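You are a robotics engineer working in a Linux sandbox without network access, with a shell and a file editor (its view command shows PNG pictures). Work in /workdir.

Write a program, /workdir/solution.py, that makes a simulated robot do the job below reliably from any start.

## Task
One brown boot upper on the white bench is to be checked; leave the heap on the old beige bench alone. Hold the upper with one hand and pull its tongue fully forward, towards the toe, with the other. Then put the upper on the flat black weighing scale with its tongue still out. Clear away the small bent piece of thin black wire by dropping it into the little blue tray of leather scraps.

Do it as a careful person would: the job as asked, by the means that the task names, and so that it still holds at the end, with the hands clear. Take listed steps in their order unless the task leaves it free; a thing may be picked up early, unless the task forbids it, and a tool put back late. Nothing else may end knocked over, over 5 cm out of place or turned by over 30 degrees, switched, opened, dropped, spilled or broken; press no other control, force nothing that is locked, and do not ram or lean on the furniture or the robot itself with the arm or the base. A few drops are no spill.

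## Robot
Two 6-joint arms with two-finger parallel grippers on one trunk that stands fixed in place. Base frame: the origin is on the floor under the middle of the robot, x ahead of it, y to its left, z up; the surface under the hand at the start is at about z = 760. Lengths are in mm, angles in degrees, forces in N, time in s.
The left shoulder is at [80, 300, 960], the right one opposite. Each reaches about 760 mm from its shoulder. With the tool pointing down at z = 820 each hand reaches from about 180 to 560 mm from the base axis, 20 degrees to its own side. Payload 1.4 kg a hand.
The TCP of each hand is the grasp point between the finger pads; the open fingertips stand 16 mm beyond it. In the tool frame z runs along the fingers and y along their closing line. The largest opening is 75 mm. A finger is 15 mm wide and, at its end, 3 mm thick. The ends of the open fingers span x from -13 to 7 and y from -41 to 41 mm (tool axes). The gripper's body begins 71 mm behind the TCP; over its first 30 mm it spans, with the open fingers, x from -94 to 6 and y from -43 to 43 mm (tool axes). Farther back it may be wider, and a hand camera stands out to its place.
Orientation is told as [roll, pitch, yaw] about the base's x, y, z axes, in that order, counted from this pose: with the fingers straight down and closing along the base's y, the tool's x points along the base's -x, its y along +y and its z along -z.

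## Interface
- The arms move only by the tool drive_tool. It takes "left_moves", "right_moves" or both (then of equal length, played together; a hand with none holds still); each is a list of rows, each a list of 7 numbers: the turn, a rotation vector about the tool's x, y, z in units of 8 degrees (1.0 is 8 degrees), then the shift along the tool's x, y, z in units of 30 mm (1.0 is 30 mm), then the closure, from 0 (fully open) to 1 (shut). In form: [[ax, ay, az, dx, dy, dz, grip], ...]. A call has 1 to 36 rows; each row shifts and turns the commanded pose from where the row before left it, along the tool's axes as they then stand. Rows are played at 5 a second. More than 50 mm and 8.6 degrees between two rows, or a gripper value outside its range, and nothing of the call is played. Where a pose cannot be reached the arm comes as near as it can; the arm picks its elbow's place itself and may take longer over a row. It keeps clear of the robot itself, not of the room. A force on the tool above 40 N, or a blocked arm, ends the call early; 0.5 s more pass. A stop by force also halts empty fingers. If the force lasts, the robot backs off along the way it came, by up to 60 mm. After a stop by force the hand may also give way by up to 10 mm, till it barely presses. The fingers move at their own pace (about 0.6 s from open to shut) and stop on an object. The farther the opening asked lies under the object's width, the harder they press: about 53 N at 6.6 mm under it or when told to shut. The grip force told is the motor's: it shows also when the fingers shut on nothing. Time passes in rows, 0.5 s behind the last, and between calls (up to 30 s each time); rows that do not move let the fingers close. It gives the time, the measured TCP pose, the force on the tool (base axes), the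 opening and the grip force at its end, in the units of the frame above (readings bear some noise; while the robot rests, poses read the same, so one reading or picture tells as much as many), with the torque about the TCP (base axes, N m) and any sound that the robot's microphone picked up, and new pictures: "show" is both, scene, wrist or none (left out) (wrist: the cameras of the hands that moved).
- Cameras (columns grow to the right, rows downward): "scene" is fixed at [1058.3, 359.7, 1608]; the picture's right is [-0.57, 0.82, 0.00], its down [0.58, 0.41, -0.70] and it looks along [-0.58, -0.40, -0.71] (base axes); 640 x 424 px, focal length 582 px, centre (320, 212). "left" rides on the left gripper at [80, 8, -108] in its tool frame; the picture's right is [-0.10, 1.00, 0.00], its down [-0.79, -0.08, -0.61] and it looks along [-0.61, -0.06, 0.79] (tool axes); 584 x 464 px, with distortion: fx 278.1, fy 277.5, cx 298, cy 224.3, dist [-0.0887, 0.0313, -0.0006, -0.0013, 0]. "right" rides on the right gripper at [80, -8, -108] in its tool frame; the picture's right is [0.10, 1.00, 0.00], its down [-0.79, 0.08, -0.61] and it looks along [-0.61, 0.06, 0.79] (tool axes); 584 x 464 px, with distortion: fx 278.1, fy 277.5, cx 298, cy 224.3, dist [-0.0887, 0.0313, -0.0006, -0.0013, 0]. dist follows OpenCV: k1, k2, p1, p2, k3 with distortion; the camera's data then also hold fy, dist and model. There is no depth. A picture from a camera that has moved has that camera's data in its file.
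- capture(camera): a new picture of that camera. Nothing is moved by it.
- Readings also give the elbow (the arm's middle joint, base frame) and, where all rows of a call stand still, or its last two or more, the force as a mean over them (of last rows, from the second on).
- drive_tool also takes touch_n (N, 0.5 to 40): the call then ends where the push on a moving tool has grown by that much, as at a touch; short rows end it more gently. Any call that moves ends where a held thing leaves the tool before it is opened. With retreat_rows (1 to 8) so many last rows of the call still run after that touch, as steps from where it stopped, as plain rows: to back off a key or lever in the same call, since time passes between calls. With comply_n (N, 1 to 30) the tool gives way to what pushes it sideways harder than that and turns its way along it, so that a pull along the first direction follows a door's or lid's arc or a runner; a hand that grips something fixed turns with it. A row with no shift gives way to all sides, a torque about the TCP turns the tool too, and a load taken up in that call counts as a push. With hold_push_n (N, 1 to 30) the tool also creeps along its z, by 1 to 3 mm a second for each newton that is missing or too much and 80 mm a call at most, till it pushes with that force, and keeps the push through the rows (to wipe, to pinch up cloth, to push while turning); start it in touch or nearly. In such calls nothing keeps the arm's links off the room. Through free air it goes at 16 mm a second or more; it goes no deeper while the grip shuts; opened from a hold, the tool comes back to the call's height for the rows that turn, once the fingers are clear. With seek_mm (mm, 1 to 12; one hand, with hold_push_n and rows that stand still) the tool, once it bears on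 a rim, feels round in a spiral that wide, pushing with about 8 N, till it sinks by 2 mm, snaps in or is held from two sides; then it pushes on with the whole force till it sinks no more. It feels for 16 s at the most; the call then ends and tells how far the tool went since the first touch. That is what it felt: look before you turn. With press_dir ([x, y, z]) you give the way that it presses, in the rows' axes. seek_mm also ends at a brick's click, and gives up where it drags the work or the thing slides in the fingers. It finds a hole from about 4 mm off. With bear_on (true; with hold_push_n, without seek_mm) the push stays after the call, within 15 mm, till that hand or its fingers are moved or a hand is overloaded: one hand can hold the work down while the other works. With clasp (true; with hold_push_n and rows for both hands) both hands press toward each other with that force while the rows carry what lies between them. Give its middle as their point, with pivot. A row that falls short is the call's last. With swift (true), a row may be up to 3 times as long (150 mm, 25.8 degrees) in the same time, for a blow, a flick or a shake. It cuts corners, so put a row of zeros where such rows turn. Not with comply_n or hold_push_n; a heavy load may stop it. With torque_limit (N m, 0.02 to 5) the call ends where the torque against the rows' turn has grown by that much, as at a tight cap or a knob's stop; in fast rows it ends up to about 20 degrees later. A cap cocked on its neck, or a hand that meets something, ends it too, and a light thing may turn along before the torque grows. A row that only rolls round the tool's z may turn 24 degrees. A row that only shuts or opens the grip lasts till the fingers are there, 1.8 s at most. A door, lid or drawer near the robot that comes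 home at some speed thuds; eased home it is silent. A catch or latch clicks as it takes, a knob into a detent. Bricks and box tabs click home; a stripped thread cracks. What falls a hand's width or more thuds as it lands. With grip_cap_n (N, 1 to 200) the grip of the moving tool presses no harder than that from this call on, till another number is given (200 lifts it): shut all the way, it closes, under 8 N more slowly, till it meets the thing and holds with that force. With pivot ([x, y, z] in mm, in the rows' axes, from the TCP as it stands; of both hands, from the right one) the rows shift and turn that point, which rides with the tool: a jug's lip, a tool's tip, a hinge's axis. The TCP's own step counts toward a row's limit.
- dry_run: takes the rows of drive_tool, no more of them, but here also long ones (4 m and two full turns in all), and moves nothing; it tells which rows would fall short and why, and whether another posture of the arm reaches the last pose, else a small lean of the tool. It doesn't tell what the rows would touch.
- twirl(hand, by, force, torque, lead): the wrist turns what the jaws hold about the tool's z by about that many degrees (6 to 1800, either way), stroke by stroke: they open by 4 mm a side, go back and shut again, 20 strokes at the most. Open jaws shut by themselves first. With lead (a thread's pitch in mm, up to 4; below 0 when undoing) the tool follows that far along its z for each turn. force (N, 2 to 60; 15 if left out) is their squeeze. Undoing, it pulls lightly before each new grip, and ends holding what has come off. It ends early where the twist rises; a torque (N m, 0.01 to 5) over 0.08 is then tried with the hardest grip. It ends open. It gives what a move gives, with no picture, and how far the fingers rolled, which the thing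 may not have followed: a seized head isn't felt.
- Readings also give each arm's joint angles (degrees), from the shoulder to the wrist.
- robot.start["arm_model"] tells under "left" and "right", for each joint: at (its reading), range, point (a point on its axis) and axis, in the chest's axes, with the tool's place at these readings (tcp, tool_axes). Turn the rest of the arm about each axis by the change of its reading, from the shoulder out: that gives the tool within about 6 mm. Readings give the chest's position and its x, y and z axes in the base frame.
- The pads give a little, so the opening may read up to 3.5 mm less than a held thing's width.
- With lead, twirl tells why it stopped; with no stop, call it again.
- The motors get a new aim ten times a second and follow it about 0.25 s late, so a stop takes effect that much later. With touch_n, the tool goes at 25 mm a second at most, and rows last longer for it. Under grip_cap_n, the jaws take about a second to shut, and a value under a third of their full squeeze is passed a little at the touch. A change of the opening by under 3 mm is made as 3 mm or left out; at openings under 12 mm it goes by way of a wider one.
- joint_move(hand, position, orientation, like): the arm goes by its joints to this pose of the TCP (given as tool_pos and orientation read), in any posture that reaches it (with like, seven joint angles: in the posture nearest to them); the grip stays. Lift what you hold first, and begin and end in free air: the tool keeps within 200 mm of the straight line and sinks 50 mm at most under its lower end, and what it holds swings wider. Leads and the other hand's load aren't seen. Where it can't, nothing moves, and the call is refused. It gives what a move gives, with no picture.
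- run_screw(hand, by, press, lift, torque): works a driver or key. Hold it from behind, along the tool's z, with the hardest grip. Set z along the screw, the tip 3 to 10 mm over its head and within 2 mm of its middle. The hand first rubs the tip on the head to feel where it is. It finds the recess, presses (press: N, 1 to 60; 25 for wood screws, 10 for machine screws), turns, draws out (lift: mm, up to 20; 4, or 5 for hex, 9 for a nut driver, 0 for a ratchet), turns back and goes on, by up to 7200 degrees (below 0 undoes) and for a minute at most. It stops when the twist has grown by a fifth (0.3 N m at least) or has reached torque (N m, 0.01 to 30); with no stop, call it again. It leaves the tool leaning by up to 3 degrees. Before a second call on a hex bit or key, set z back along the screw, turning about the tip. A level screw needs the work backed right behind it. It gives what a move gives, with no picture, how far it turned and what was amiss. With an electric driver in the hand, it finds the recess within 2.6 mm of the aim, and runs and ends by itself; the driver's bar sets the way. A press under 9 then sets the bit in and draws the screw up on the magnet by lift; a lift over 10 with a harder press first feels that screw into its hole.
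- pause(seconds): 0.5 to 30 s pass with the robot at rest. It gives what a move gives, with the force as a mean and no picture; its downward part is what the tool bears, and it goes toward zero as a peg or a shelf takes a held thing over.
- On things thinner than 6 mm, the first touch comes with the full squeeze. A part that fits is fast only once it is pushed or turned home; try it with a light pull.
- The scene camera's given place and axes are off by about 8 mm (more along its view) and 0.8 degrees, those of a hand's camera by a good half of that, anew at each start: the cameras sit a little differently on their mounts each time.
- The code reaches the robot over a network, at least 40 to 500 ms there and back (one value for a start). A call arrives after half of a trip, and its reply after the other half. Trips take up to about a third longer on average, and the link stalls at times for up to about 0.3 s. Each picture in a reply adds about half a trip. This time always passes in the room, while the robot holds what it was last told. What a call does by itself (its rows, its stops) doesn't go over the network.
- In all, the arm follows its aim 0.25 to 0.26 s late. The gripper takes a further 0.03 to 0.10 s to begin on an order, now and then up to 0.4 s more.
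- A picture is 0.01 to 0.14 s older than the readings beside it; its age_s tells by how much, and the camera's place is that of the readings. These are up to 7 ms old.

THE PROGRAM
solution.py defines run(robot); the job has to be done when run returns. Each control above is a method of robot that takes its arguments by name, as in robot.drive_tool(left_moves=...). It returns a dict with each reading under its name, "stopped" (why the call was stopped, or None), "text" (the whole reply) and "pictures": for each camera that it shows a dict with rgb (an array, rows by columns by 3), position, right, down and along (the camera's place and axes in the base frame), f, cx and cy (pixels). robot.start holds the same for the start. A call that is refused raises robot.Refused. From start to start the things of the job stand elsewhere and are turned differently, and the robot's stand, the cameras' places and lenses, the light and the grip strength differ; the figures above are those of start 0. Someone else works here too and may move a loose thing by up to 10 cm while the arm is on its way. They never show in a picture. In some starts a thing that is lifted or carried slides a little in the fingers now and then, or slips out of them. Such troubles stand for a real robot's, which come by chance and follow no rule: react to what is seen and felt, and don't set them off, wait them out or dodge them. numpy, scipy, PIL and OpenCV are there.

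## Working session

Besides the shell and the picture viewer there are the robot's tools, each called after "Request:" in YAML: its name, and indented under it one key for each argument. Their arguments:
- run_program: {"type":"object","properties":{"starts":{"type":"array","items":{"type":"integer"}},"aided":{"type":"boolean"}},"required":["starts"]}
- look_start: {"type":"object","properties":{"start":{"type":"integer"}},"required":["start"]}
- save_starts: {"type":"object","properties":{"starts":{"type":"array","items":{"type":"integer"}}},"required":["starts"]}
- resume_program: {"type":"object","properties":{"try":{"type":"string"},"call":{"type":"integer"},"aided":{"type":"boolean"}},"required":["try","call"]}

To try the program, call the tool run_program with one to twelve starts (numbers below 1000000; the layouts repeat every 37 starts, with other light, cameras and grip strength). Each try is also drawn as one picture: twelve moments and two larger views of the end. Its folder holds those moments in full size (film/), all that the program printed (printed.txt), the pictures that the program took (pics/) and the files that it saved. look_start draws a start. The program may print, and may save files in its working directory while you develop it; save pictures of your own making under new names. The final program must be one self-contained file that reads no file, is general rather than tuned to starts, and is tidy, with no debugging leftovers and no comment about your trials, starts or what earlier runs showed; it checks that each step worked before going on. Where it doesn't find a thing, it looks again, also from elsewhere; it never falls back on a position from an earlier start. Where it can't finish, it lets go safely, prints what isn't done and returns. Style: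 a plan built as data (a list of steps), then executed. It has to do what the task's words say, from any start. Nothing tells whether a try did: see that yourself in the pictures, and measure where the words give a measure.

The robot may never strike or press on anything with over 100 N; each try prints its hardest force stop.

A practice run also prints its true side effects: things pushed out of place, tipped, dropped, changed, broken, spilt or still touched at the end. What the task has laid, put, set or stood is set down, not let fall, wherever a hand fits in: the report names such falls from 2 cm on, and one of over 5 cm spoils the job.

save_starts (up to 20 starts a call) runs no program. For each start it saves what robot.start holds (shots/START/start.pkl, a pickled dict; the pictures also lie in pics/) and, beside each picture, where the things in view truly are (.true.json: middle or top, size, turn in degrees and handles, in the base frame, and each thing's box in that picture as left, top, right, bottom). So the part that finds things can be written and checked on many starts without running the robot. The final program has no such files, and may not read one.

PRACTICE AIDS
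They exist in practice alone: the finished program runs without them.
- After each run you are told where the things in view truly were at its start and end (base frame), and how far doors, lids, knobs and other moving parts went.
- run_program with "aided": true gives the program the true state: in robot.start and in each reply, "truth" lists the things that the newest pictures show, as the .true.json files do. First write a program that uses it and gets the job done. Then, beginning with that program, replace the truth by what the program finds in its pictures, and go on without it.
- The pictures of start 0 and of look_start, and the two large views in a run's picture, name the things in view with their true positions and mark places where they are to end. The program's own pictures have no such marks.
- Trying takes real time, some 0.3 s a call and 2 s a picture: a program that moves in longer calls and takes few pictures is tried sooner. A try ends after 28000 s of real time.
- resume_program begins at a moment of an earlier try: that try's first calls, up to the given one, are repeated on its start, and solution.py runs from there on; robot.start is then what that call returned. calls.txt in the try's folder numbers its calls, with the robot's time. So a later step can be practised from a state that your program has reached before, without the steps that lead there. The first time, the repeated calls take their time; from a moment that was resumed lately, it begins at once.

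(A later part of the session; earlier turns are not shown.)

Request:
run_program:
  starts: [229,237,204,205,206,207,209,210,211,212]

```text
start 229: the program ran to its end; ended at 217 s after 133 calls; force stops 0; side effects: none; picture: runs/031_start229/film.png
truly, at the start (base frame, mm): boot upper middle [664.0, 33.0, 827.0], turned 3.0 degrees; boot tongue middle [667.0, 32.0, 869.0], turned to -0.0 degrees (shut 0.0, open 75.0); kitchen scale pan top [547.0, 210.0, 778.0], turned -90.0 degrees; bent wire tie middle [602.0, -127.0, 774.0], turned -121.0 degrees; scrap tray middle [800.0, -252.0, 777.0], turned -128.0 degrees; strip of arrow stickers middle [213.0, -245.0, 764.0], its own corners [[198.0, -156.0, 760.0], [182.0, -330.0, 760.0], [225.0, -334.0, 771.0], [241.0, -160.0, 771.0]], 89% lying open; kitchen scale tare button middle [443.0, 155.0, 779.0], slid to -0.0 (shut 0.0, open 2.0); long white string middle [319.0, -386.0, 761.0]; kitchen scale middle [529.0, 210.0, 769.0], turned -90.0 degrees; zero key middle [510.0, 333.0, 816.0], slid to -0.0 (shut 0.0, open 6.0); count key middle [510.0, 365.0, 816.0], slid to -0.0 (shut 0.0, open 6.0)
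truly, at the end (base frame, mm): boot upper middle [562.0, 217.0, 845.0], turned -18.0 degrees; boot tongue middle [635.0, 192.0, 889.0], turned to 75.0 degrees (shut 0.0, open 75.0); kitchen scale pan top [547.0, 210.0, 778.0], turned -90.0 degrees; bent wire tie middle [819.0, -253.0, 777.0], turned 163.0 degrees; scrap tray middle [800.0, -252.0, 777.0], turned -128.0 degrees; long white string middle [318.0, -385.0, 761.0]; strip of arrow stickers middle [213.0, -245.0, 764.0], its own corners [[198.0, -156.0, 760.0], [182.0, -330.0, 760.0], [225.0, -334.0, 771.0], [241.0, -160.0, 771.0]], 89% lying open; zero key middle [510.0, 333.0, 816.0], slid to -0.0 (shut 0.0, open 6.0); kitchen scale tare button middle [443.0, 155.0, 779.0], slid to -0.0 (shut 0.0, open 2.0); mobile phone middle [294.0, -590.0, 765.0], turned -88.0 degrees; kitchen scale middle [529.0, 210.0, 769.0], turned -90.0 degrees; boot upper middle [309.0, -777.0, 915.0], turned -50.0 degrees
truly, parts that move: boot tongue turns from 0 (shut) to 75 (open) degrees: -0 at the start, -0 to 75 on the way, 75 at the end; kitchen scale tare button slides from 0 (shut) to 2 (open) mm: -0 at the start, -0 to -0 on the way, -0 at the end; zero key slides from 0 (shut) to 6 (open) mm: -0 at the start, -0 to -0 on the way, -0 at the end; count key slides from 0 (shut) to 6 (open) mm: -0 at the start, -0 to -0 on the way, -0 at the end
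All steps are done and checked.

start 237: the program ran to its end; ended at 200 s after 123 calls; force stops 0; side effects: none; picture: runs/031_start237/film.png
truly, at the start (base frame, mm): boot upper middle [582.0, 103.0, 827.0], turned 7.0 degrees; boot tongue middle [585.0, 102.0, 869.0], turned to -0.0 degrees (shut 0.0, open 75.0); kitchen scale pan top [468.0, 319.0, 778.0], turned -90.0 degrees; bent wire tie middle [466.0, -38.0, 774.0], turned -58.0 degrees; scrap tray middle [597.0, -63.0, 777.0], turned -2.0 degrees; long white string middle [419.0, -336.0, 761.0]; strip of arrow stickers middle [313.0, -195.0, 764.0], its own corners [[298.0, -106.0, 760.0], [282.0, -280.0, 760.0], [325.0, -284.0, 771.0], [341.0, -109.0, 771.0]], 89% lying open; mobile phone middle [394.0, -540.0, 765.0], turned -88.0 degrees; leather offcut middle [597.0, -98.0, 765.0], turned -3.0 degrees; kitchen scale tare button middle [364.0, 264.0, 779.0], slid to -0.0 (shut 0.0, open 2.0); leather offcut middle [605.0, -75.0, 765.0], turned -1.0 degrees; leather offcut middle [598.0, -51.0, 765.0], turned -12.0 degrees; leather offcut middle [607.0, -27.0, 765.0], turned 5.0 degrees; white string scrap middle [741.0, -339.0, 762.0]; kitchen scale middle [450.0, 319.0, 769.0], turned -90.0 degrees
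truly, at the end (base frame, mm): boot upper middle [471.0, 325.0, 845.0], turned -19.0 degrees; boot tongue middle [543.0, 299.0, 889.0], turned to 75.0 degrees (shut 0.0, open 75.0); bent wire tie middle [610.0, -64.0, 777.0], turned -7.0 degrees; scrap tray middle [597.0, -63.0, 777.0], turned -2.0 degrees; kitchen scale tare button middle [364.0, 264.0, 779.0], slid to -0.0 (shut 0.0, open 2.0); long white string middle [419.0, -336.0, 761.0]; strip of arrow stickers middle [313.0, -195.0, 764.0], its own corners [[298.0, -106.0, 760.0], [282.0, -280.0, 760.0], [325.0, -284.0, 771.0], [341.0, -109.0, 771.0]], 89% lying open; kitchen scale middle [450.0, 319.0, 769.0], turned -90.0 degrees; mobile phone middle [394.0, -540.0, 765.0], turned -88.0 degrees; zero key middle [610.0, 383.0, 816.0], slid to -0.0 (shut 0.0, open 6.0); count key middle [610.0, 415.0, 816.0], slid to -0.0 (shut 0.0, open 6.0); boot upper middle [409.0, -727.0, 915.0], turned -50.0 degrees
truly, parts that move: boot tongue turns from 0 (shut) to 75 (open) degrees: -0 at the start, -0 to 75 on the way, 75 at the end; kitchen scale tare button slides from 0 (shut) to 2 (open) mm: -0 at the start, -0 to -0 on the way, -0 at the end; zero key slides from 0 (shut) to 6 (open) mm: -0 at the start, -0 to -0 on the way, -0 at the end; count key slides from 0 (shut) to 6 (open) mm: -0 at the start, -0 to -0 on the way, -0 at the end
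All steps are done and checked.

start 204: the program ran to its end; ended at 185 s after 126 calls; force stops 0; side effects: none; picture: runs/031_start204/film.png
truly, at the start (base frame, mm): boot upper middle [499.0, 21.0, 827.0], turned -8.0 degrees; boot tongue middle [501.0, 19.0, 869.0], turned to -0.0 degrees (shut 0.0, open 75.0); kitchen scale pan top [551.0, 260.0, 778.0], turned -90.0 degrees; bent wire tie middle [501.0, -169.0, 774.0], turned -165.0 degrees; scrap tray middle [646.0, -179.0, 777.0], turned -119.0 degrees; strip of arrow stickers middle [313.0, -195.0, 764.0], its own corners [[298.0, -106.0, 760.0], [282.0, -280.0, 760.0], [325.0, -284.0, 771.0], [341.0, -109.0, 771.0]], 89% lying open; kitchen scale tare button middle [447.0, 205.0, 779.0], slid to -0.0 (shut 0.0, open 2.0); long white string middle [419.0, -336.0, 761.0]; kitchen scale middle [533.0, 260.0, 769.0], turned -90.0 degrees
truly, at the end (base frame, mm): boot upper middle [560.0, 261.0, 845.0], turned -21.0 degrees; boot tongue middle [631.0, 233.0, 889.0], turned to 75.0 degrees (shut 0.0, open 75.0); kitchen scale pan top [551.0, 260.0, 778.0], turned -90.0 degrees; bent wire tie middle [665.0, -178.0, 777.0], turned 179.0 degrees; scrap tray middle [646.0, -179.0, 777.0], turned -119.0 degrees; long white string middle [419.0, -336.0, 761.0]; strip of arrow stickers middle [313.0, -195.0, 764.0], its own corners [[298.0, -106.0, 760.0], [282.0, -280.0, 760.0], [325.0, -284.0, 771.0], [341.0, -109.0, 771.0]], 89% lying open; kitchen scale tare button middle [447.0, 205.0, 779.0], slid to -0.0 (shut 0.0, open 2.0); mobile phone middle [394.0, -540.0, 765.0], turned -88.0 degrees; kitchen scale middle [533.0, 260.0, 769.0], turned -90.0 degrees; zero key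 middle [610.0, 383.0, 816.0], slid to -0.0 (shut 0.0, open 6.0); boot upper middle [409.0, -727.0, 915.0], turned -50.0 degrees; boot tongue middle [429.0, -741.0, 941.0], turned to -0.0 degrees (shut -50.0, open 20.0)
truly, parts that move: boot tongue turns from 0 (shut) to 75 (open) degrees: -0 at the start, -0 to 75 on the way, 75 at the end; kitchen scale tare button slides from 0 (shut) to 2 (open) mm: -0 at the start, -0 to -0 on the way, -0 at the end; zero key slides from 0 (shut) to 6 (open) mm: -0 at the start, -0 to -0 on the way, -0 at the end; count key slides from 0 (shut) to 6 (open) mm: -0 at the start, -0 to -0 on the way, -0 at the end; boot tongue turns from 0 (shut) to 75 (open) degrees: 75 at the start, 75 to 75 on the way, 75 at the end; boot tongue turns from -50 (shut) to 20 (open) degrees: -0 at the start, -0 to -0 on the way, -0 at the end
All steps are done and checked.

start 205: the program ran to its end; ended at 319 s after 158 calls; force stops 0; side effects: none; picture: runs/031_start205/film.png
truly, at the start (base frame, mm): boot upper middle [583.0, -26.0, 827.0], turned -171.0 degrees; boot tongue middle [580.0, -25.0, 869.0], turned to -0.0 degrees (shut 0.0, open 75.0); kitchen scale pan top [575.0, 210.0, 778.0], turned -90.0 degrees; bent wire tie middle [468.0, -155.0, 774.0], turned -131.0 degrees; scrap tray middle [699.0, -246.0, 777.0], turned 99.0 degrees; strip of arrow stickers middle [313.0, -245.0, 764.0], its own corners [[298.0, -156.0, 760.0], [282.0, -330.0, 760.0], [325.0, -334.0, 771.0], [341.0, -160.0, 771.0]], 89% lying open; kitchen scale tare button middle [471.0, 155.0, 779.0], slid to -0.0 (shut 0.0, open 2.0); long white string middle [419.0, -386.0, 761.0]; kitchen scale middle [557.0, 210.0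, 769.0], turned -90.0 degrees
truly, at the end (base frame, mm): boot upper middle [581.0, 209.0, 845.0], turned -19.0 degrees; boot tongue middle [653.0, 183.0, 889.0], turned to 75.0 degrees (shut 0.0, open 75.0); kitchen scale pan top [575.0, 210.0, 778.0], turned -90.0 degrees; bent wire tie middle [718.0, -243.0, 777.0], turned 168.0 degrees; scrap tray middle [699.0, -246.0, 777.0], turned 99.0 degrees; strip of arrow stickers middle [313.0, -245.0, 764.0], its own corners [[298.0, -156.0, 760.0], [282.0, -330.0, 760.0], [325.0, -334.0, 771.0], [341.0, -160.0, 771.0]], 89% lying open; long white string middle [419.0, -386.0, 761.0]; kitchen scale tare button middle [471.0, 155.0, 779.0], slid to -0.0 (shut 0.0, open 2.0); mobile phone middle [394.0, -591.0, 765.0], turned -88.0 degrees; zero key middle [610.0, 333.0, 816.0], slid to -0.0 (shut 0.0, open 6.0); count key middle [610.0, 365.0, 816.0], slid to -0.0 (shut 0.0, open 6.0); kitchen scale middle [557.0, 210.0, 769.0], turned -90.0 degrees
truly, parts that move: boot tongue turns from 0 (shut) to 75 (open) degrees: -0 at the start, -0 to 75 on the way, 75 at the end; kitchen scale tare button slides from 0 (shut) to 2 (open) mm: -0 at the start, -0 to -0 on the way, -0 at the end; zero key slides from 0 (shut) to 6 (open) mm: -0 at the start, -0 to -0 on the way, -0 at the end; count key slides from 0 (shut) to 6 (open) mm: -0 at the start, -0 to -0 on the way, -0 at the end
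All steps are done and checked.

start 206: the program ran to its end; ended at 283 s after 165 calls; force stops 0; side effects: none; picture: runs/031_start206/film.png
truly, at the start (base frame, mm): boot upper middle [610.0, 13.0, 827.0], turned 176.0 degrees; boot tongue middle [608.0, 14.0, 869.0], turned to -0.0 degrees (shut 0.0, open 75.0); kitchen scale pan top [624.0, 210.0, 778.0], turned -90.0 degrees; bent wire tie middle [560.0, -182.0, 774.0], turned -151.0 degrees; scrap tray middle [758.0, -154.0, 777.0], turned 47.0 degrees; strip of arrow stickers middle [363.0, -245.0, 764.0], its own corners [[348.0, -156.0, 760.0], [332.0, -330.0, 760.0], [375.0, -334.0, 771.0], [391.0, -160.0, 771.0]], 89% lying open; kitchen scale tare button middle [520.0, 155.0, 779.0], slid to -0.0 (shut 0.0, open 2.0); long white string middle [469.0, -386.0, 761.0]
truly, at the end (base frame, mm): boot upper middle [628.0, 211.0, 845.0], turned -17.0 degrees; boot tongue middle [701.0, 187.0, 889.0], turned to 75.0 degrees (shut 0.0, open 75.0); kitchen scale pan top [624.0, 210.0, 778.0], turned -90.0 degrees; bent wire tie middle [777.0, -159.0, 776.0], turned -171.0 degrees; scrap tray middle [758.0, -154.0, 777.0], turned 47.0 degrees; strip of arrow stickers middle [363.0, -245.0, 764.0], its own corners [[349.0, -156.0, 760.0], [331.0, -330.0, 760.0], [374.0, -334.0, 771.0], [392.0, -160.0, 771.0]], 89% lying open; long white string middle [469.0, -386.0, 761.0]; kitchen scale tare button middle [520.0, 155.0, 779.0], slid to -0.0 (shut 0.0, open 2.0); mobile phone middle [444.0, -591.0, 765.0], turned -88.0 degrees; kitchen scale middle [606.0, 210.0, 769.0], turned -90.0 degrees; zero key middle [660.0, 333.0, 816.0], slid to -0.0 (shut 0.0, open 6.0); count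 key middle [660.0, 365.0, 816.0], slid to -0.0 (shut 0.0, open 6.0)
truly, parts that move: boot tongue turns from 0 (shut) to 75 (open) degrees: -0 at the start, -0 to 75 on the way, 75 at the end; kitchen scale tare button slides from 0 (shut) to 2 (open) mm: -0 at the start, -0 to -0 on the way, -0 at the end; zero key slides from 0 (shut) to 6 (open) mm: -0 at the start, -0 to -0 on the way, -0 at the end; count key slides from 0 (shut) to 6 (open) mm: -0 at the start, -0 to -0 on the way, -0 at the end
All steps are done and checked.

start 207: the program ran to its end; ended at 222 s after 120 calls; force stops 0; side effects: none; picture: runs/031_start207/film.png
truly, at the start (base frame, mm): boot upper middle [524.0, 5.0, 827.0], turned -13.0 degrees; boot tongue middle [526.0, 3.0, 869.0], turned to -0.0 degrees (shut 0.0, open 75.0); kitchen scale pan top [573.0, 210.0, 778.0], turned -90.0 degrees; bent wire tie middle [591.0, -284.0, 774.0], turned -138.0 degrees; scrap tray middle [778.0, -244.0, 777.0], turned 17.0 degrees; strip of arrow stickers middle [263.0, -245.0, 764.0], its own corners [[248.0, -156.0, 760.0], [232.0, -330.0, 760.0], [275.0, -334.0, 771.0], [291.0, -160.0, 771.0]], 89% lying open; kitchen scale tare button middle [469.0, 155.0, 779.0], slid to -0.0 (shut 0.0, open 2.0); zero key middle [560.0, 333.0, 816.0], slid to -0.0 (shut 0.0, open 6.0); count key middle [560.0, 365.0, 816.0], slid to -0.0 (shut 0.0, open 6.0); long white string middle [369.0, -386.0, 761.0]; kitchen scale middle [555.0, 210.0, 769.0], turned -90.0 degrees
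truly, at the end (base frame, mm): boot upper middle [582.0, 210.0, 845.0], turned -19.0 degrees; boot tongue middle [654.0, 185.0, 889.0], turned to 75.0 degrees (shut 0.0, open 75.0); kitchen scale pan top [573.0, 210.0, 778.0], turned -90.0 degrees; bent wire tie middle [788.0, -245.0, 777.0], turned 155.0 degrees; scrap tray middle [778.0, -244.0, 777.0], turned 17.0 degrees; strip of arrow stickers middle [263.0, -245.0, 764.0], its own corners [[248.0, -156.0, 760.0], [232.0, -330.0, 760.0], [275.0, -334.0, 771.0], [291.0, -160.0, 771.0]], 89% lying open; long white string middle [369.0, -386.0, 761.0]; zero key middle [560.0, 333.0, 816.0], slid to -0.0 (shut 0.0, open 6.0); count key middle [560.0, 365.0, 816.0], slid to -0.0 (shut 0.0, open 6.0); kitchen scale tare button middle [469.0, 155.0, 779.0], slid to -0.0 (shut 0.0, open 2.0); mobile phone middle [344.0, -590.0, 765.0], turned -88.0 degrees; kitchen scale middle [555.0, 210.0, 769.0], turned -90.0 degrees
truly, parts that move: boot tongue turns from 0 (shut) to 75 (open) degrees: -0 at the start, -0 to 75 on the way, 75 at the end; kitchen scale tare button slides from 0 (shut) to 2 (open) mm: -0 at the start, -0 to -0 on the way, -0 at the end; zero key slides from 0 (shut) to 6 (open) mm: -0 at the start, -0 to -0 on the way, -0 at the end; count key slides from 0 (shut) to 6 (open) mm: -0 at the start, -0 to -0 on the way, -0 at the end
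All steps are done and checked.

start 209: the program ran to its end; ended at 273 s after 147 calls; force stops 0; side effects: none; picture: runs/031_start209/film.png
truly, at the start (base frame, mm): boot upper middle [493.0, -25.0, 827.0], turned 168.0 degrees; boot tongue middle [491.0, -23.0, 869.0], turned to -0.0 degrees (shut 0.0, open 75.0); kitchen scale pan top [548.0, 210.0, 778.0], turned -90.0 degrees; bent wire tie middle [507.0, -198.0, 774.0], turned 23.0 degrees; scrap tray middle [795.0, -244.0, 777.0], turned -142.0 degrees; strip of arrow stickers middle [213.0, -245.0, 764.0], its own corners [[198.0, -156.0, 760.0], [182.0, -330.0, 760.0], [225.0, -334.0, 771.0], [241.0, -160.0, 771.0]], 89% lying open; zero key middle [510.0, 333.0, 816.0], slid to -0.0 (shut 0.0, open 6.0); count key middle [510.0, 365.0, 816.0], slid to -0.0 (shut 0.0, open 6.0); kitchen scale tare button middle [444.0, 155.0, 779.0], slid to -0.0 (shut 0.0, open 2.0); kitchen scale middle [530.0, 210.0, 769.0], turned -90.0 degrees; long white string middle [319.0, -386.0, 761.0]
truly, at the end (base frame, mm): boot upper middle [555.0, 209.0, 845.0], turned -17.0 degrees; boot tongue middle [628.0, 185.0, 889.0], turned to 75.0 degrees (shut 0.0, open 75.0); kitchen scale pan top [548.0, 210.0, 778.0], turned -90.0 degrees; bent wire tie middle [805.0, -240.0, 775.0], turned 11.0 degrees; scrap tray middle [795.0, -244.0, 777.0], turned -142.0 degrees; long white string middle [319.0, -386.0, 761.0]; strip of arrow stickers middle [213.0, -245.0, 764.0], its own corners [[198.0, -156.0, 760.0], [182.0, -330.0, 760.0], [225.0, -334.0, 771.0], [241.0, -160.0, 771.0]], 89% lying open; kitchen scale tare button middle [444.0, 155.0, 779.0], slid to -0.0 (shut 0.0, open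 2.0); mobile phone middle [294.0, -590.0, 765.0], turned -88.0 degrees; kitchen scale middle [530.0, 210.0, 769.0], turned -90.0 degrees; boot upper middle [309.0, -777.0, 915.0], turned -50.0 degrees; white string scrap middle [641.0, -389.0, 762.0]
truly, parts that move: boot tongue turns from 0 (shut) to 75 (open) degrees: -0 at the start, -0 to 75 on the way, 75 at the end; zero key slides from 0 (shut) to 6 (open) mm: -0 at the start, -0 to -0 on the way, -0 at the end; count key slides from 0 (shut) to 6 (open) mm: -0 at the start, -0 to -0 on the way, -0 at the end; kitchen scale tare button slides from 0 (shut) to 2 (open) mm: -0 at the start, -0 to -0 on the way, -0 at the end
All steps are done and checked.

start 210: the program ran to its end; ended at 321 s after 185 calls; force stops 0; side effects: none; picture: runs/031_start210/film.png
truly, at the start (base frame, mm): boot upper middle [557.0, -56.0, 827.0], turned 170.0 degrees; boot tongue middle [555.0, -54.0, 869.0], turned to -0.0 degrees (shut 0.0, open 75.0); kitchen scale pan top [515.0, 210.0, 778.0], turned -90.0 degrees; bent wire tie middle [600.0, -245.0, 774.0], turned -149.0 degrees; scrap tray middle [766.0, -283.0, 777.0], turned -96.0 degrees; strip of arrow stickers middle [213.0, -245.0, 764.0], its own corners [[198.0, -156.0, 760.0], [182.0, -330.0, 760.0], [225.0, -334.0, 771.0], [241.0, -159.0, 771.0]], 89% lying open; zero key middle [510.0, 333.0, 816.0], slid to -0.0 (shut 0.0, open 6.0); count key middle [510.0, 365.0, 816.0], slid to -0.0 (shut 0.0, open 6.0); kitchen scale tare button middle [411.0, 155.0, 779.0], slid to -0.0 (shut 0.0, open 2.0); kitchen scale middle [497.0, 210.0, 769.0], turned -90.0 degrees; long white string middle [319.0, -386.0, 761.0]
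truly, at the end (base frame, mm): boot upper middle [518.0, 207.0, 845.0], turned -20.0 degrees; boot tongue middle [589.0, 179.0, 889.0], turned to 75.0 degrees (shut 0.0, open 75.0); kitchen scale pan top [515.0, 210.0, 778.0], turned -90.0 degrees; bent wire tie middle [782.0, -273.0, 779.0], turned 173.0 degrees; scrap tray middle [766.0, -283.0, 777.0], turned -96.0 degrees; long white string middle [319.0, -386.0, 761.0]; strip of arrow stickers middle [213.0, -245.0, 764.0], its own corners [[198.0, -156.0, 760.0], [182.0, -330.0, 760.0], [225.0, -334.0, 771.0], [241.0, -159.0, 771.0]], 89% lying open; zero key middle [510.0, 333.0, 816.0], slid to -0.0 (shut 0.0, open 6.0); kitchen scale middle [497.0, 210.0, 769.0], turned -90.0 degrees; mobile phone middle [294.0, -590.0, 765.0], turned -88.0 degrees; boot upper middle [309.0, -777.0, 915.0], turned -50.0 degrees; white string scrap middle [641.0, -389.0, 762.0]
truly, parts that move: boot tongue turns from 0 (shut) to 75 (open) degrees: -0 at the start, -0 to 75 on the way, 75 at the end; zero key slides from 0 (shut) to 6 (open) mm: -0 at the start, -0 to -0 on the way, -0 at the end; count key slides from 0 (shut) to 6 (open) mm: -0 at the start, -0 to -0 on the way, -0 at the end; kitchen scale tare button slides from 0 (shut) to 2 (open) mm: -0 at the start, -0 to -0 on the way, -0 at the end
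Setback in 'bring the upper within the left hand's reach': the upper slides in the fingers.
All steps are done and checked.

start 211: the program ran to its end; ended at 224 s after 117 calls; force stops 0; side effects: none; picture: runs/031_start211/film.png
truly, at the start (base frame, mm): boot upper middle [459.0, 10.0, 827.0], turned -10.0 degrees; boot tongue middle [461.0, 8.0, 869.0], turned to -0.0 degrees (shut 0.0, open 75.0); kitchen scale pan top [534.0, 210.0, 778.0], turned -90.0 degrees; bent wire tie middle [400.0, -216.0, 774.0], turned 125.0 degrees; scrap tray middle [709.0, -209.0, 777.0], turned 172.0 degrees; strip of arrow stickers middle [313.0, -245.0, 764.0], its own corners [[298.0, -156.0, 760.0], [282.0, -330.0, 760.0], [325.0, -334.0, 771.0], [341.0, -159.0, 771.0]], 89% lying open; kitchen scale tare button middle [430.0, 155.0, 779.0], slid to -0.0 (shut 0.0, open 2.0); kitchen scale middle [516.0, 210.0, 769.0], turned -90.0 degrees; long white string middle [419.0, -386.0, 761.0]
truly, at the end (base frame, mm): boot upper middle [539.0, 212.0, 845.0], turned -19.0 degrees; boot tongue middle [611.0, 186.0, 889.0], turned to 75.0 degrees (shut 0.0, open 75.0); kitchen scale pan top [534.0, 210.0, 778.0], turned -90.0 degrees; bent wire tie middle [725.0, -215.0, 777.0], turned -153.0 degrees; scrap tray middle [709.0, -209.0, 777.0], turned 172.0 degrees; strip of arrow stickers middle [313.0, -245.0, 764.0], its own corners [[298.0, -156.0, 760.0], [282.0, -330.0, 760.0], [325.0, -334.0, 771.0], [341.0, -159.0, 771.0]], 89% lying open; long white string middle [419.0, -386.0, 761.0]; kitchen scale tare button middle [430.0, 155.0, 779.0], slid to -0.0 (shut 0.0, open 2.0); kitchen scale middle [516.0, 210.0, 769.0], turned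 -90.0 degrees; mobile phone middle [394.0, -590.0, 765.0], turned -88.0 degrees; zero key middle [610.0, 333.0, 816.0], slid to -0.0 (shut 0.0, open 6.0); count key middle [610.0, 365.0, 816.0], slid to -0.0 (shut 0.0, open 6.0)
truly, parts that move: boot tongue turns from 0 (shut) to 75 (open) degrees: -0 at the start, -0 to 75 on the way, 75 at the end; kitchen scale tare button slides from 0 (shut) to 2 (open) mm: -0 at the start, -0 to -0 on the way, -0 at the end; zero key slides from 0 (shut) to 6 (open) mm: -0 at the start, -0 to -0 on the way, -0 at the end; count key slides from 0 (shut) to 6 (open) mm: -0 at the start, -0 to -0 on the way, -0 at the end
All steps are done and checked.

start 212: the program ran to its end; ended at 207 s after 124 calls; force stops 0; side effects: none; picture: runs/031_start212/film.png
truly, at the start (base frame, mm): boot upper middle [579.0, 27.0, 827.0], turned -5.0 degrees; boot tongue middle [581.0, 26.0, 869.0], turned to -0.0 degrees (shut 0.0, open 75.0); kitchen scale pan top [510.0, 260.0, 778.0], turned -90.0 degrees; bent wire tie middle [379.0, -107.0, 774.0], turned 117.0 degrees; scrap tray middle [623.0, -192.0, 777.0], turned -146.0 degrees; strip of arrow stickers middle [263.0, -195.0, 764.0], its own corners [[248.0, -106.0, 760.0], [232.0, -280.0, 760.0], [275.0, -284.0, 771.0], [291.0, -109.0, 771.0]], 89% lying open; kitchen scale tare button middle [406.0, 205.0, 779.0], slid to -0.0 (shut 0.0, open 2.0); long white string middle [369.0, -336.0, 761.0]; kitchen scale middle [492.0, 260.0, 769.0], turned -90.0 degrees; leather offcut middle [602.0, -163.0, 765.0], turned -146.0 degrees
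truly, at the end (base frame, mm): boot upper middle [506.0, 255.0, 845.0], turned -21.0 degrees; boot tongue middle [576.0, 227.0, 889.0], turned to 74.9 degrees (shut 0.0, open 75.0); bent wire tie middle [637.0, -187.0, 777.0], turned 156.0 degrees; scrap tray middle [623.0, -192.0, 777.0], turned -146.0 degrees; long white string middle [369.0, -336.0, 761.0]; strip of arrow stickers middle [263.0, -195.0, 764.0], its own corners [[248.0, -106.0, 760.0], [232.0, -280.0, 760.0], [275.0, -284.0, 771.0], [291.0, -109.0, 771.0]], 89% lying open; mobile phone middle [344.0, -540.0, 765.0], turned -88.0 degrees; kitchen scale middle [492.0, 260.0, 769.0], turned -90.0 degrees; zero key middle [560.0, 383.0, 816.0], slid to -0.0 (shut 0.0, open 6.0); boot upper middle [359.0, -727.0, 915.0], turned -50.0 degrees; boot tongue middle [379.0, -741.0, 941.0], turned to -0.0 degrees (shut -50.0, open 20.0); leather offcut middle [609.0, -187.0, 765.0], turned -145.0 degrees; leather offcut middle [602.0, -163.0, 765.0], turned -146.0 degrees
truly, parts that move: boot tongue turns from 0 (shut) to 75 (open) degrees: -0 at the start, -0 to 75 on the way, 74.9 at the end; kitchen scale tare button slides from 0 (shut) to 2 (open) mm: -0 at the start, -0 to -0 on the way, -0 at the end; boot tongue turns from 0 (shut) to 75 (open) degrees: -0 at the start, -0 to -0 on the way, -0 at the end; boot tongue turns from -50 (shut) to 20 (open) degrees: -0 at the start, -0 to -0 on the way, -0 at the end; zero key slides from 0 (shut) to 6 (open) mm: -0 at the start, -0 to -0 on the way, -0 at the end; count key slides from 0 (shut) to 6 (open) mm: -0 at the start, -0 to -0 on the way, -0 at the end; boot tongue turns from 0 (shut) to 75 (open) degrees: 75 at the start, 75 to 75 on the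 way, 75 at the end; boot tongue turns from 0 (shut) to 75 (open) degrees: 75 at the start, 75 to 75 on the way, 75 at the end
All steps are done and checked.
```

```bash
cd /workdir; cat dev/build.sh; ls; ls src; wc -l src/*.py; ls runs | tail -15
```

```text
#!/bin/bash
# build.sh [debug [experiment.py]]
cd /workdir
python - "$1" "$2" <<'PY'
import glob,sys
parts=[open(f).read().strip('\n') for f in sorted(glob.glob('/workdir/src/[a-y]_*.py'))]
s='\n\n\n'.join(parts)+'\n'
if sys.argv[1]: s+=open('/workdir/dev/z_debug.py').read()
if sys.argv[2]: s+=open('/workdir/dev/'+sys.argv[2]).read()
compile(s,'solution.py','exec'); open('/workdir/solution.py','w').write(s); print(len(s.split('\n')),'lines')
PY
dev
pics
runs
shots
solution.py
src
start0
viz
a_geometry.py
b_shapes.py
c_vision.py
d_planning.py
e_moving.py
f_world.py
g_job.py
  237 src/a_geometry.py
  137 src/b_shapes.py
  375 src/c_vision.py
  233 src/d_planning.py
  129 src/e_moving.py
  180 src/f_world.py
  369 src/g_job.py
 1660 total
030_start199
030_start200
030_start201
030_start203
030_start224
031_start204
031_start205
031_start206
031_start207
031_start209
031_start210
031_start211
031_start212
031_start229
031_start237
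```

```bash
cd /workdir; cat src/a_geometry.py src/b_shapes.py
```

```text
"""Check one boot upper, put it on the scale and clear the bent wire away.

The left hand holds the upper by its side wall while the right hand swings the tongue forward.
Things are found by fitting their known shapes to the pictures, and every grasp is aimed with
the camera of the hand that makes it. The job is the list PLAN at the end of this file.

Lengths are in mm, angles in degrees. A pose is a 4 x 4 matrix, in the base frame if nothing
else is said. Most geometry functions also take stacks of arguments.
"""
import copy
from collections import namedtuple
from contextlib import contextmanager
from functools import lru_cache

import cv2
import numpy as np
from scipy import ndimage
from scipy.interpolate import CubicSpline
from scipy.optimize import least_squares
from scipy.spatial import cKDTree
from scipy.spatial.transform import Rotation

# ----------------------------------------------------------------------------------------------
# Geometry
# ----------------------------------------------------------------------------------------------

BENCH = 760.0
FINGERS_DOWN = np.diag([-1.0, 1.0, -1.0])
MIRROR = np.diag([1.0, -1.0, 1.0, 1.0])
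inv = np.linalg.inv


def norm(v):
    return np.linalg.norm(v, axis=-1)


def unit(v):
    return v / (norm(v)[..., None] + 1e-9)


def ramp(x, low, high):
    return np.clip((x - low) / (high - low), 0, 1)


def wrap(angle):
    return (angle + 180) % 360 - 180


def vector(*parts):
    return np.stack(np.broadcast_arrays(*parts), -1).astype(float)


def spin(turn):
    """The rotation matrix of a rotation vector."""
    turn = np.asarray(turn, float)
    flat = Rotation.from_rotvec(np.radians(turn.reshape(-1, 3))).as_matrix()
    return flat.reshape(turn.shape + (3,))


def turn_of(rotation):
    return np.degrees(Rotation.from_matrix(rotation).as_rotvec())


def rot(axis, angle):
    return spin(np.multiply.outer(angle, np.eye(3)["xyz".index(axis)]))


def pose(rotation, position):
    result = np.zeros(np.broadcast_shapes(rotation.shape[:-2], np.shape(position)[:-1]) + (4, 4))
    result[..., :3, :3], result[..., :3, 3], result[..., 3, 3] = rotation, position, 1
    return result


def planar(x, y, yaw, z=BENCH):
    return pose(rot("z", yaw), vector(x, y, z))


def yaw_of(frame):
    return np.degrees(np.arctan2(frame[..., 1, 0], frame[..., 0, 0]))


def about(point, rotation, shift=0):
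    """The motion that turns about a point and then shifts."""
    return pose(rotation, point - rotation @ point + shift)


def place(frame, points):
    return points @ np.swapaxes(frame[..., :3, :3], -1, -2) + frame[..., None, :3, 3]


def shifted(frame, shift):
    return pose(frame[..., :3, :3], frame[..., :3, 3] + shift)


def raised(frame, height):
    return shifted(frame, vector(0, 0, height))


def backed(tool, distance):
    return shifted(tool, -distance * tool[..., :3, 2])


def biased(tool, bias):
    """A pose shifted by the first three numbers of a bias and turned on the spot by the others."""
    return pose(spin(bias[3:]) @ tool[..., :3, :3], tool[..., :3, 3] + bias[:3])


def aim(heading, tilt, roll=0):
    """Fingers tilted from straight down towards a heading, then rolled about themselves."""
    return rot("z", heading) @ rot("y", -tilt) @ rot("z", roll) @ FINGERS_DOWN


def gap(a, b):
    """The distance and the angle between two poses."""
    return norm(a[:3, 3] - b[:3, 3]), norm(turn_of(a[:3, :3].T @ b[:3, :3]))


def between(a, b, count):
    """So many equal steps from pose a to pose b."""
    share = np.arange(1, count + 1)[:, None] / count
    step = inv(a) @ b
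    return a @ pose(spin(share * turn_of(step[:3, :3])), share * step[:3, 3])


def grid(*axes):
    return [a.ravel() for a in np.meshgrid(*axes, indexing="ij")]


def box(x, y, z):
    return vector(*grid(x, y, z))


# ----------------------------------------------------------------------------------------------
# The arms
# ----------------------------------------------------------------------------------------------

SIDE = {"left": 1, "right": -1}
UPPER_ARM, FOREARM, WRIST_LINK, ELBOW_STRAIGHT = 264.0, 252.2, 74.0, 13.8
STEADY_SPAN = UPPER_ARM + FOREARM - 15  # farther out, the arm sags and wobbles
WRIST = np.array([-44.0, 0.0, -166.3])  # in the tool frame
JOINT_LOW = np.array([-148, -88, 0, -88, 2, -118])
JOINT_HIGH = np.array([173, 118, 175, 88, 178, 118])
FULL_OPENING = 75.0
PALM = box((-94, 8), (-50, 50), (-101, -73))
FINGER_RAILS = box((-90, 7), (-25, 25), (-73, -63))
CAMERA_BODY = box((68, 110), (-26, 26), (-140, -100))
BEAM_EDGE = np.array([145.0, np.inf, 820.0])  # the front and top of the beam that bears the arms


def finger(width, side):
    """The corners of one finger in the tool frame."""
    tip, root = box((-4, 5), (0, 3), (16,)), box((-90, 7), (0, 24), (-71, -61))
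    return (np.r_[tip, root] + [0, width / 2, 0]) * [1, side, 1]


def arm_base(hand):
    return np.array([60.0, 300.0 * SIDE[hand], 960.0])


def wrist_for(hand, tool):
    """For a tool pose: the arm's heading, the wrist's angles, and where the forearm has to end."""
    wrist = tool[..., :3, :3] @ WRIST + tool[..., :3, 3] - arm_base(hand)
    heading = np.degrees(np.arctan2(wrist[..., 1], wrist[..., 0]))
    m = rot("z", -heading) @ tool[..., :3, :3] @ FINGERS_DOWN
    pitch = np.arctan2(m[..., 0, 2], m[..., 2, 2])
    lean = -np.arcsin(np.clip(m[..., 1, 2], -1, 1))
    roll = np.arctan2(m[..., 1, 0], m[..., 1, 1])
    out = norm(wrist[..., :2]) - 20 + WRIST_LINK * np.sin(pitch)
    up = wrist[..., 2] + WRIST_LINK * np.cos(pitch)
    return heading, *np.degrees([pitch, lean, roll]), out, up


def joints_for(hand, tool):
    """The joint angles for a tool pose, and how many degrees of margin they leave."""
    heading, pitch, lean, roll, out, up = wrist_for(hand, tool)
    side, span = SIDE[hand], np.hypot(out, up)
    cosine = (span**2 - UPPER_ARM**2 - FOREARM**2) / (2 * UPPER_ARM * FOREARM)
    bend = np.arccos(np.clip(cosine, -1, 1))
    inner = np.arctan2(FOREARM * np.sin(bend), UPPER_ARM + FOREARM * np.cos(bend))
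    shoulder, elbow = np.degrees(np.arctan2(out, up) - inner), np.degrees(bend) + ELBOW_STRAIGHT
    flex = pitch - shoulder - elbow + 180
    joints = vector(-side * heading, shoulder, elbow, flex, 90 + side * lean, side * roll)
    margin = np.minimum(joints - JOINT_LOW, JOINT_HIGH - joints).min(-1)
    return joints, np.minimum(margin, (STEADY_SPAN - span) / 4)


def tool_at(hand, joints):
    """The tool pose for joint angles."""
    side = SIDE[hand]
    swing, shoulder, elbow, flex, lean, roll = np.moveaxis(joints, -1, 0)
    heading, pitch = rot("z", -side * swing), rot("y", flex + shoulder + elbow - 180)
    links = (UPPER_ARM * rot("y", shoulder) + FOREARM * rot("y", shoulder + elbow - ELBOW_STRAIGHT)
             - WRIST_LINK * pitch)[..., 2] + [20, 0, 0]
    wrist = arm_base(hand) + (heading @ links[..., None])[..., 0]
    turn = heading @ pitch @ rot("x", side * (lean - 90)) @ rot("z", side * roll) @ FINGERS_DOWN
    return pose(turn, wrist - turn @ WRIST)


def comfortable(hand, tool, slack=40):
    """A pose, moved in or out till the arm is neither stretched nor has the camera at its base."""
    heading, *_, out, up = wrist_for(hand, tool)
    too_far = np.maximum(out - np.sqrt(np.maximum((STEADY_SPAN - slack)**2 - up**2, 0)), 0)
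    camera = (place(tool, CAMERA_BODY).mean(-2) - arm_base(hand)) * [1, 1, 0]
    too_near = np.maximum(105 - norm(camera), 0)
    return shifted(tool, unit(camera) * too_near[..., None]
                   - rot("z", heading)[..., 0] * too_far[..., None])


def ease(hand, *tools):
    """The least margin, of joints and from the beam, over some poses: below 0 is too little."""
    def margin(tool):
        over_beam = norm(np.maximum(place(tool, CAMERA_BODY).mean(-2) - BEAM_EDGE, 0))
        return np.minimum(joints_for(hand, tool)[1], (over_beam - 50) / 1.5)

    return np.min([margin(tool) for tool in tools], axis=0)


def read_tool(readings, hand):
    turn = Rotation.from_euler("xyz", readings[hand + "_orientation"], degrees=True).as_matrix()
    return pose(turn @ FINGERS_DOWN, readings[hand + "_tool_pos"])


def arm_hulls(readings, hand, with_links):
    """Convex clouds of points that together enclose a hand and, if asked for, its arm."""
    tool, width = read_tool(readings, hand), readings[hand + "_width"]
    parts = finger(width, 1), finger(width, -1), FINGER_RAILS, PALM
    hulls = [place(tool, part) for part in parts]
    if with_links:
        ball = unit(box((-1, 0, 1), (-1, 0, 1), (-1, 0, 1)))
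        wrist, elbow = place(tool, WRIST[None]), readings[hand + "_elbow"]
        hulls += [np.r_[arm_base(hand) + 70 * ball, elbow + 60 * ball],
                  np.r_[elbow + 60 * ball, wrist + 85 * ball],
                  np.r_[wrist + 60 * ball, hulls[-1]],
                  np.r_[wrist + 15 * ball, place(tool, CAMERA_BODY)]]
    return hulls


# ----------------------------------------------------------------------------------------------
# The shapes of the things, each in its own frame with the origin on the surface it stands on
# ----------------------------------------------------------------------------------------------

LIGHT, DARK, BROWN, BLUE, GLOSSY, MIXED = range(6)
Mesh = namedtuple("Mesh", "quads colours")

# The upper, toe towards +x: six rings of 24 points from the welt up to the opening.
BOOT_RINGS = """
    137,7,31 130,30,30 110,48,25 81,52,21 49,52,18 17,50,18 -16,46,19 -49,42,18
    -77,43,18 -102,42,20 -122,35,19 -137,20,18 -142,0,19 -136,-21,19 -121,-36,21 -101,-43,20
    -77,-46,17 -50,-45,14 -18,-45,14 15,-49,14 47,-52,15 80,-48,18 109,-38,21 128,-16,27
    120,5,40 119,26,40 101,45,35 73,51,31 44,51,30 14,50,34 -17,46,40 -48,43,42
    -75,44,40 -100,44,38 -122,35,36 -134,19,36 -139,0,37 -135,-19,36 -121,-34,37 -100,-43,38
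    -76,-47,40 -49,-46,40 -19,-46,36 11,-49,31 41,-52,28 70,-50,29 97,-37,34 118,-15,39
    112,4,48 106,23,47 87,38,44 64,45,42 37,44,45 10,47,53 -17,45,61 -44,43,65
    -71,42,61 -97,39,55 -120,32,53 -132,18,53 -137,1,54 -133,-17,54 -120,-31,53 -99,-41,56
    -73,-45,61 -46,-44,64 -19,-45,60 8,-46,51 34,-48,45 60,-47,43 82,-33,45 101,-14,47
    91,2,50 86,17,48 72,29,48 52,38,52 30,38,58 6,39,67 -18,40,80 -42,42,88
    -69,38,84 -96,35,76 -118,29,71 -129,16,70 -138,1,74 -131,-14,73 -119,-28,74 -97,-36,77
    -71,-40,84 -44,-42,88 -19,-40,80 4,-41,67 27,-40,58 49,-41,55 68,-28,51 83,-12,49
    73,0,52 69,13,53 57,22,54 40,29,60 21,35,71 1,35,83 -18,37,101 -41,37,113
    -68,35,109 -95,32,98 -115,25,90 -127,14,90 -134,0,93 -129,-13,95 -118,-26,95 -97,-33,99
    -70,-35,108 -43,-39,112 -20,-36,101 0,-35,84 20,-36,72 39,-33,64 56,-24,57 67,-11,53
    55,-1,60 52,10,60 42,19,64 28,25,71 11,27,82 -6,29,99 -21,30,124 -41,32,138
    -67,32,133 -92,30,115 -110,22,107 -123,12,109 -128,-1,111 -126,-14,111 -114,-23,109 -96,-29,116
    -70,-31,130 -43,-33,134 -21,-32,121 -4,-29,98 13,-27,84 30,-25,73 44,-20,64 52,-12,61
"""
# Its black panels, as outlines in the cells of its mesh (round, up).
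BOOT_PANELS = (
    "0,0 0,9 14,9 21,1 27,0",
    "143,0 143,9 129,8 122,2 101,1 101,0",
    "32,0 42,0 45,6 51,8 59,10 65,16 68,16 71,20 70,22 55,23 55,27 89,27 85,23 74,22 73,19 83,11"
    " 89,9 95,9 99,6 101,0",
    "45,6 36,15 32,21 32,24 28,27 33,27 33,23 35,21 35,19 42,13 51,8",
    "95,9 101,12 108,18 112,27 115,27 107,14 99,6",
)
# Its tongue when upright: six rows of five points from the root to the tip.
TONGUE_ROWS = """
    47,-19,59 49,-11,60 50,-2,60 49,8,59 46,19,56
    20,-27,68 26,-15,73 28,-1,74 27,13,72 21,27,67
    -6,-36,89 7,-19,92 12,-1,93 9,17,92 -3,34,89
    -22,-44,115 -4,-22,115 2,0,115 -4,21,116 -19,39,116
    -29,-49,144 -10,-23,144 -4,1,143 -10,24,145 -28,45,145
    -24,-41,166 -12,-19,171 -8,1,169 -11,22,172 -23,42,167
"""
TONGUE_ROOT = np.array([40.6, 0.0, 62.0])
TONGUE_TRAVEL = 75.0
SCALE_HEIGHT, TRAY_HEIGHT = 18.0, 35.0
# The corners of the wire, and the directions in which it can face the bench.
WIRE_CORNERS = "-29,-20,-5 -26,0,-9 -7,5,6 15,9,14 22,2,-9 24,-16,-5"
WIRE_RESTS = ((0, 0, -1), (-0.04, 0.95, -0.3), (0.05, -0.6, 0.8), (-0.32, -0.13, 0.94),
              (0.96, 0.16, 0.24))


def table(text):
    return np.array([point.split(",") for point in text.split()], float)


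def hinge(angle):
    """The tongue's pose in the boot's frame."""
    return about(TONGUE_ROOT, rot("y", angle))


def smooth(points, count, axis, closed=False):
    """So many equal steps of a spline through a net of points."""
    if closed:
        points = np.concatenate([points, points.take([0], axis)], axis)
    knots = np.linspace(0, count, points.shape[axis])
    spline = CubicSpline(knots, points, axis, "periodic" if closed else "natural")
    return spline(np.arange(count + 1))


def skin(net, colours):
    """The mesh over a net of points."""
    quads = np.stack([net[:-1, :-1], net[:-1, 1:], net[1:, 1:], net[1:, :-1]], 2)
    return Mesh(quads.reshape(-1, 4, 3), np.broadcast_to(colours, quads.shape[:2]).ravel())


def merged(meshes):
    return Mesh(*map(np.concatenate, zip(*meshes)))


def outline(length, width, radius, height):
    """A closed, rounded rectangle."""
    corners = []
    for k, (sx, sy) in enumerate(((1, 1), (-1, 1), (-1, -1), (1, -1))):
        centre = [sx * (length / 2 - radius), sy * (width / 2 - radius), height]
        corners.append(centre + radius * rot("z", 90 * k + np.arange(0, 91, 30))[..., 0])
    sides = [np.linspace(a[-1], b[0], 7)[1:-1] for a, b in zip(corners, np.roll(corners, -1, 0))]
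    parts = [part for pair in zip(corners, sides) for part in pair]
    return np.concatenate([*parts, corners[0][:1]])


def boot_meshes():
    net = smooth(smooth(table(BOOT_RINGS).reshape(6, 24, 3), 28, 0), 144, 1, closed=True)
    inside = [net[-1] * [1, k, 1] - [0, 0, depth] for k, depth in ((0.85, 0), (0.7, 12), (0, 25))]
    colours = np.full((31, 144), BROWN, np.uint8)
    colours[28:] = DARK
    for panel in BOOT_PANELS:
        cv2.fillPoly(colours, [table(panel).astype(np.int32)], DARK)
    body = skin(np.concatenate([net, inside]), colours)

    net = smooth(smooth(table(TONGUE_ROWS).reshape(6, 5, 3), 24, 0), 18, 1)
    padding = np.zeros_like(net)
    padding[1:-1, 1:-1] = 3.5 * unit(np.cross(*np.gradient(net, axis=(1, 0))))[1:-1, 1:-1]
    front, back = np.full((24, 18), BROWN), np.full((24, 18), DARK)
    front[16:, 5:12], back[:4] = DARK, MIXED
    return body, merged([skin(net + padding, front), skin((net - padding)[:, ::-1], back)])


def scale_mesh(colour):
    top = [outline(220 * k, 170 * k, 16 * k, SCALE_HEIGHT) for k in np.linspace(1, 0, 8)]
    foot = [outline(220, 180, 16, 1), outline(220, 170, 16, 13)]  # with the shadow of its rim
    return skin(np.array(foot + top), colour)


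def tray_mesh():
    rings = ((88, 118, 10, 0), (89, 119, 10, 18), (90, 120, 11, 35), (85, 115, 9, 35),
             (84, 114, 8, 18), (84, 114, 8, 3), (70, 104, 6, 3), (35, 52, 3, 3), (0, 0, 0, 3))
    colours = np.array([BLUE] * 6 + [MIXED] * 2)[:, None]
    return skin(np.array([outline(*ring) for ring in rings]), colours)


def halo(length, width, height):
    """The band of bare bench that is seen round a thing."""
    return skin(np.array([outline(length + k, width + k, 20, height) for k in (70, 45, 20)]), LIGHT)


def wire_points(rest):
    """Points along the wire, lying in one of its ways, with its middle over the origin."""
    corners = table(WIRE_CORNERS)
    corners = Rotation.align_vectors([(0, 0, -1)], [rest])[0].apply(corners)
    corners[:, 2] += 1.5 - corners[:, 2].min()
    return np.concatenate([np.linspace(a, b, 9)[1:] for a, b in zip(corners, corners[1:])])
```

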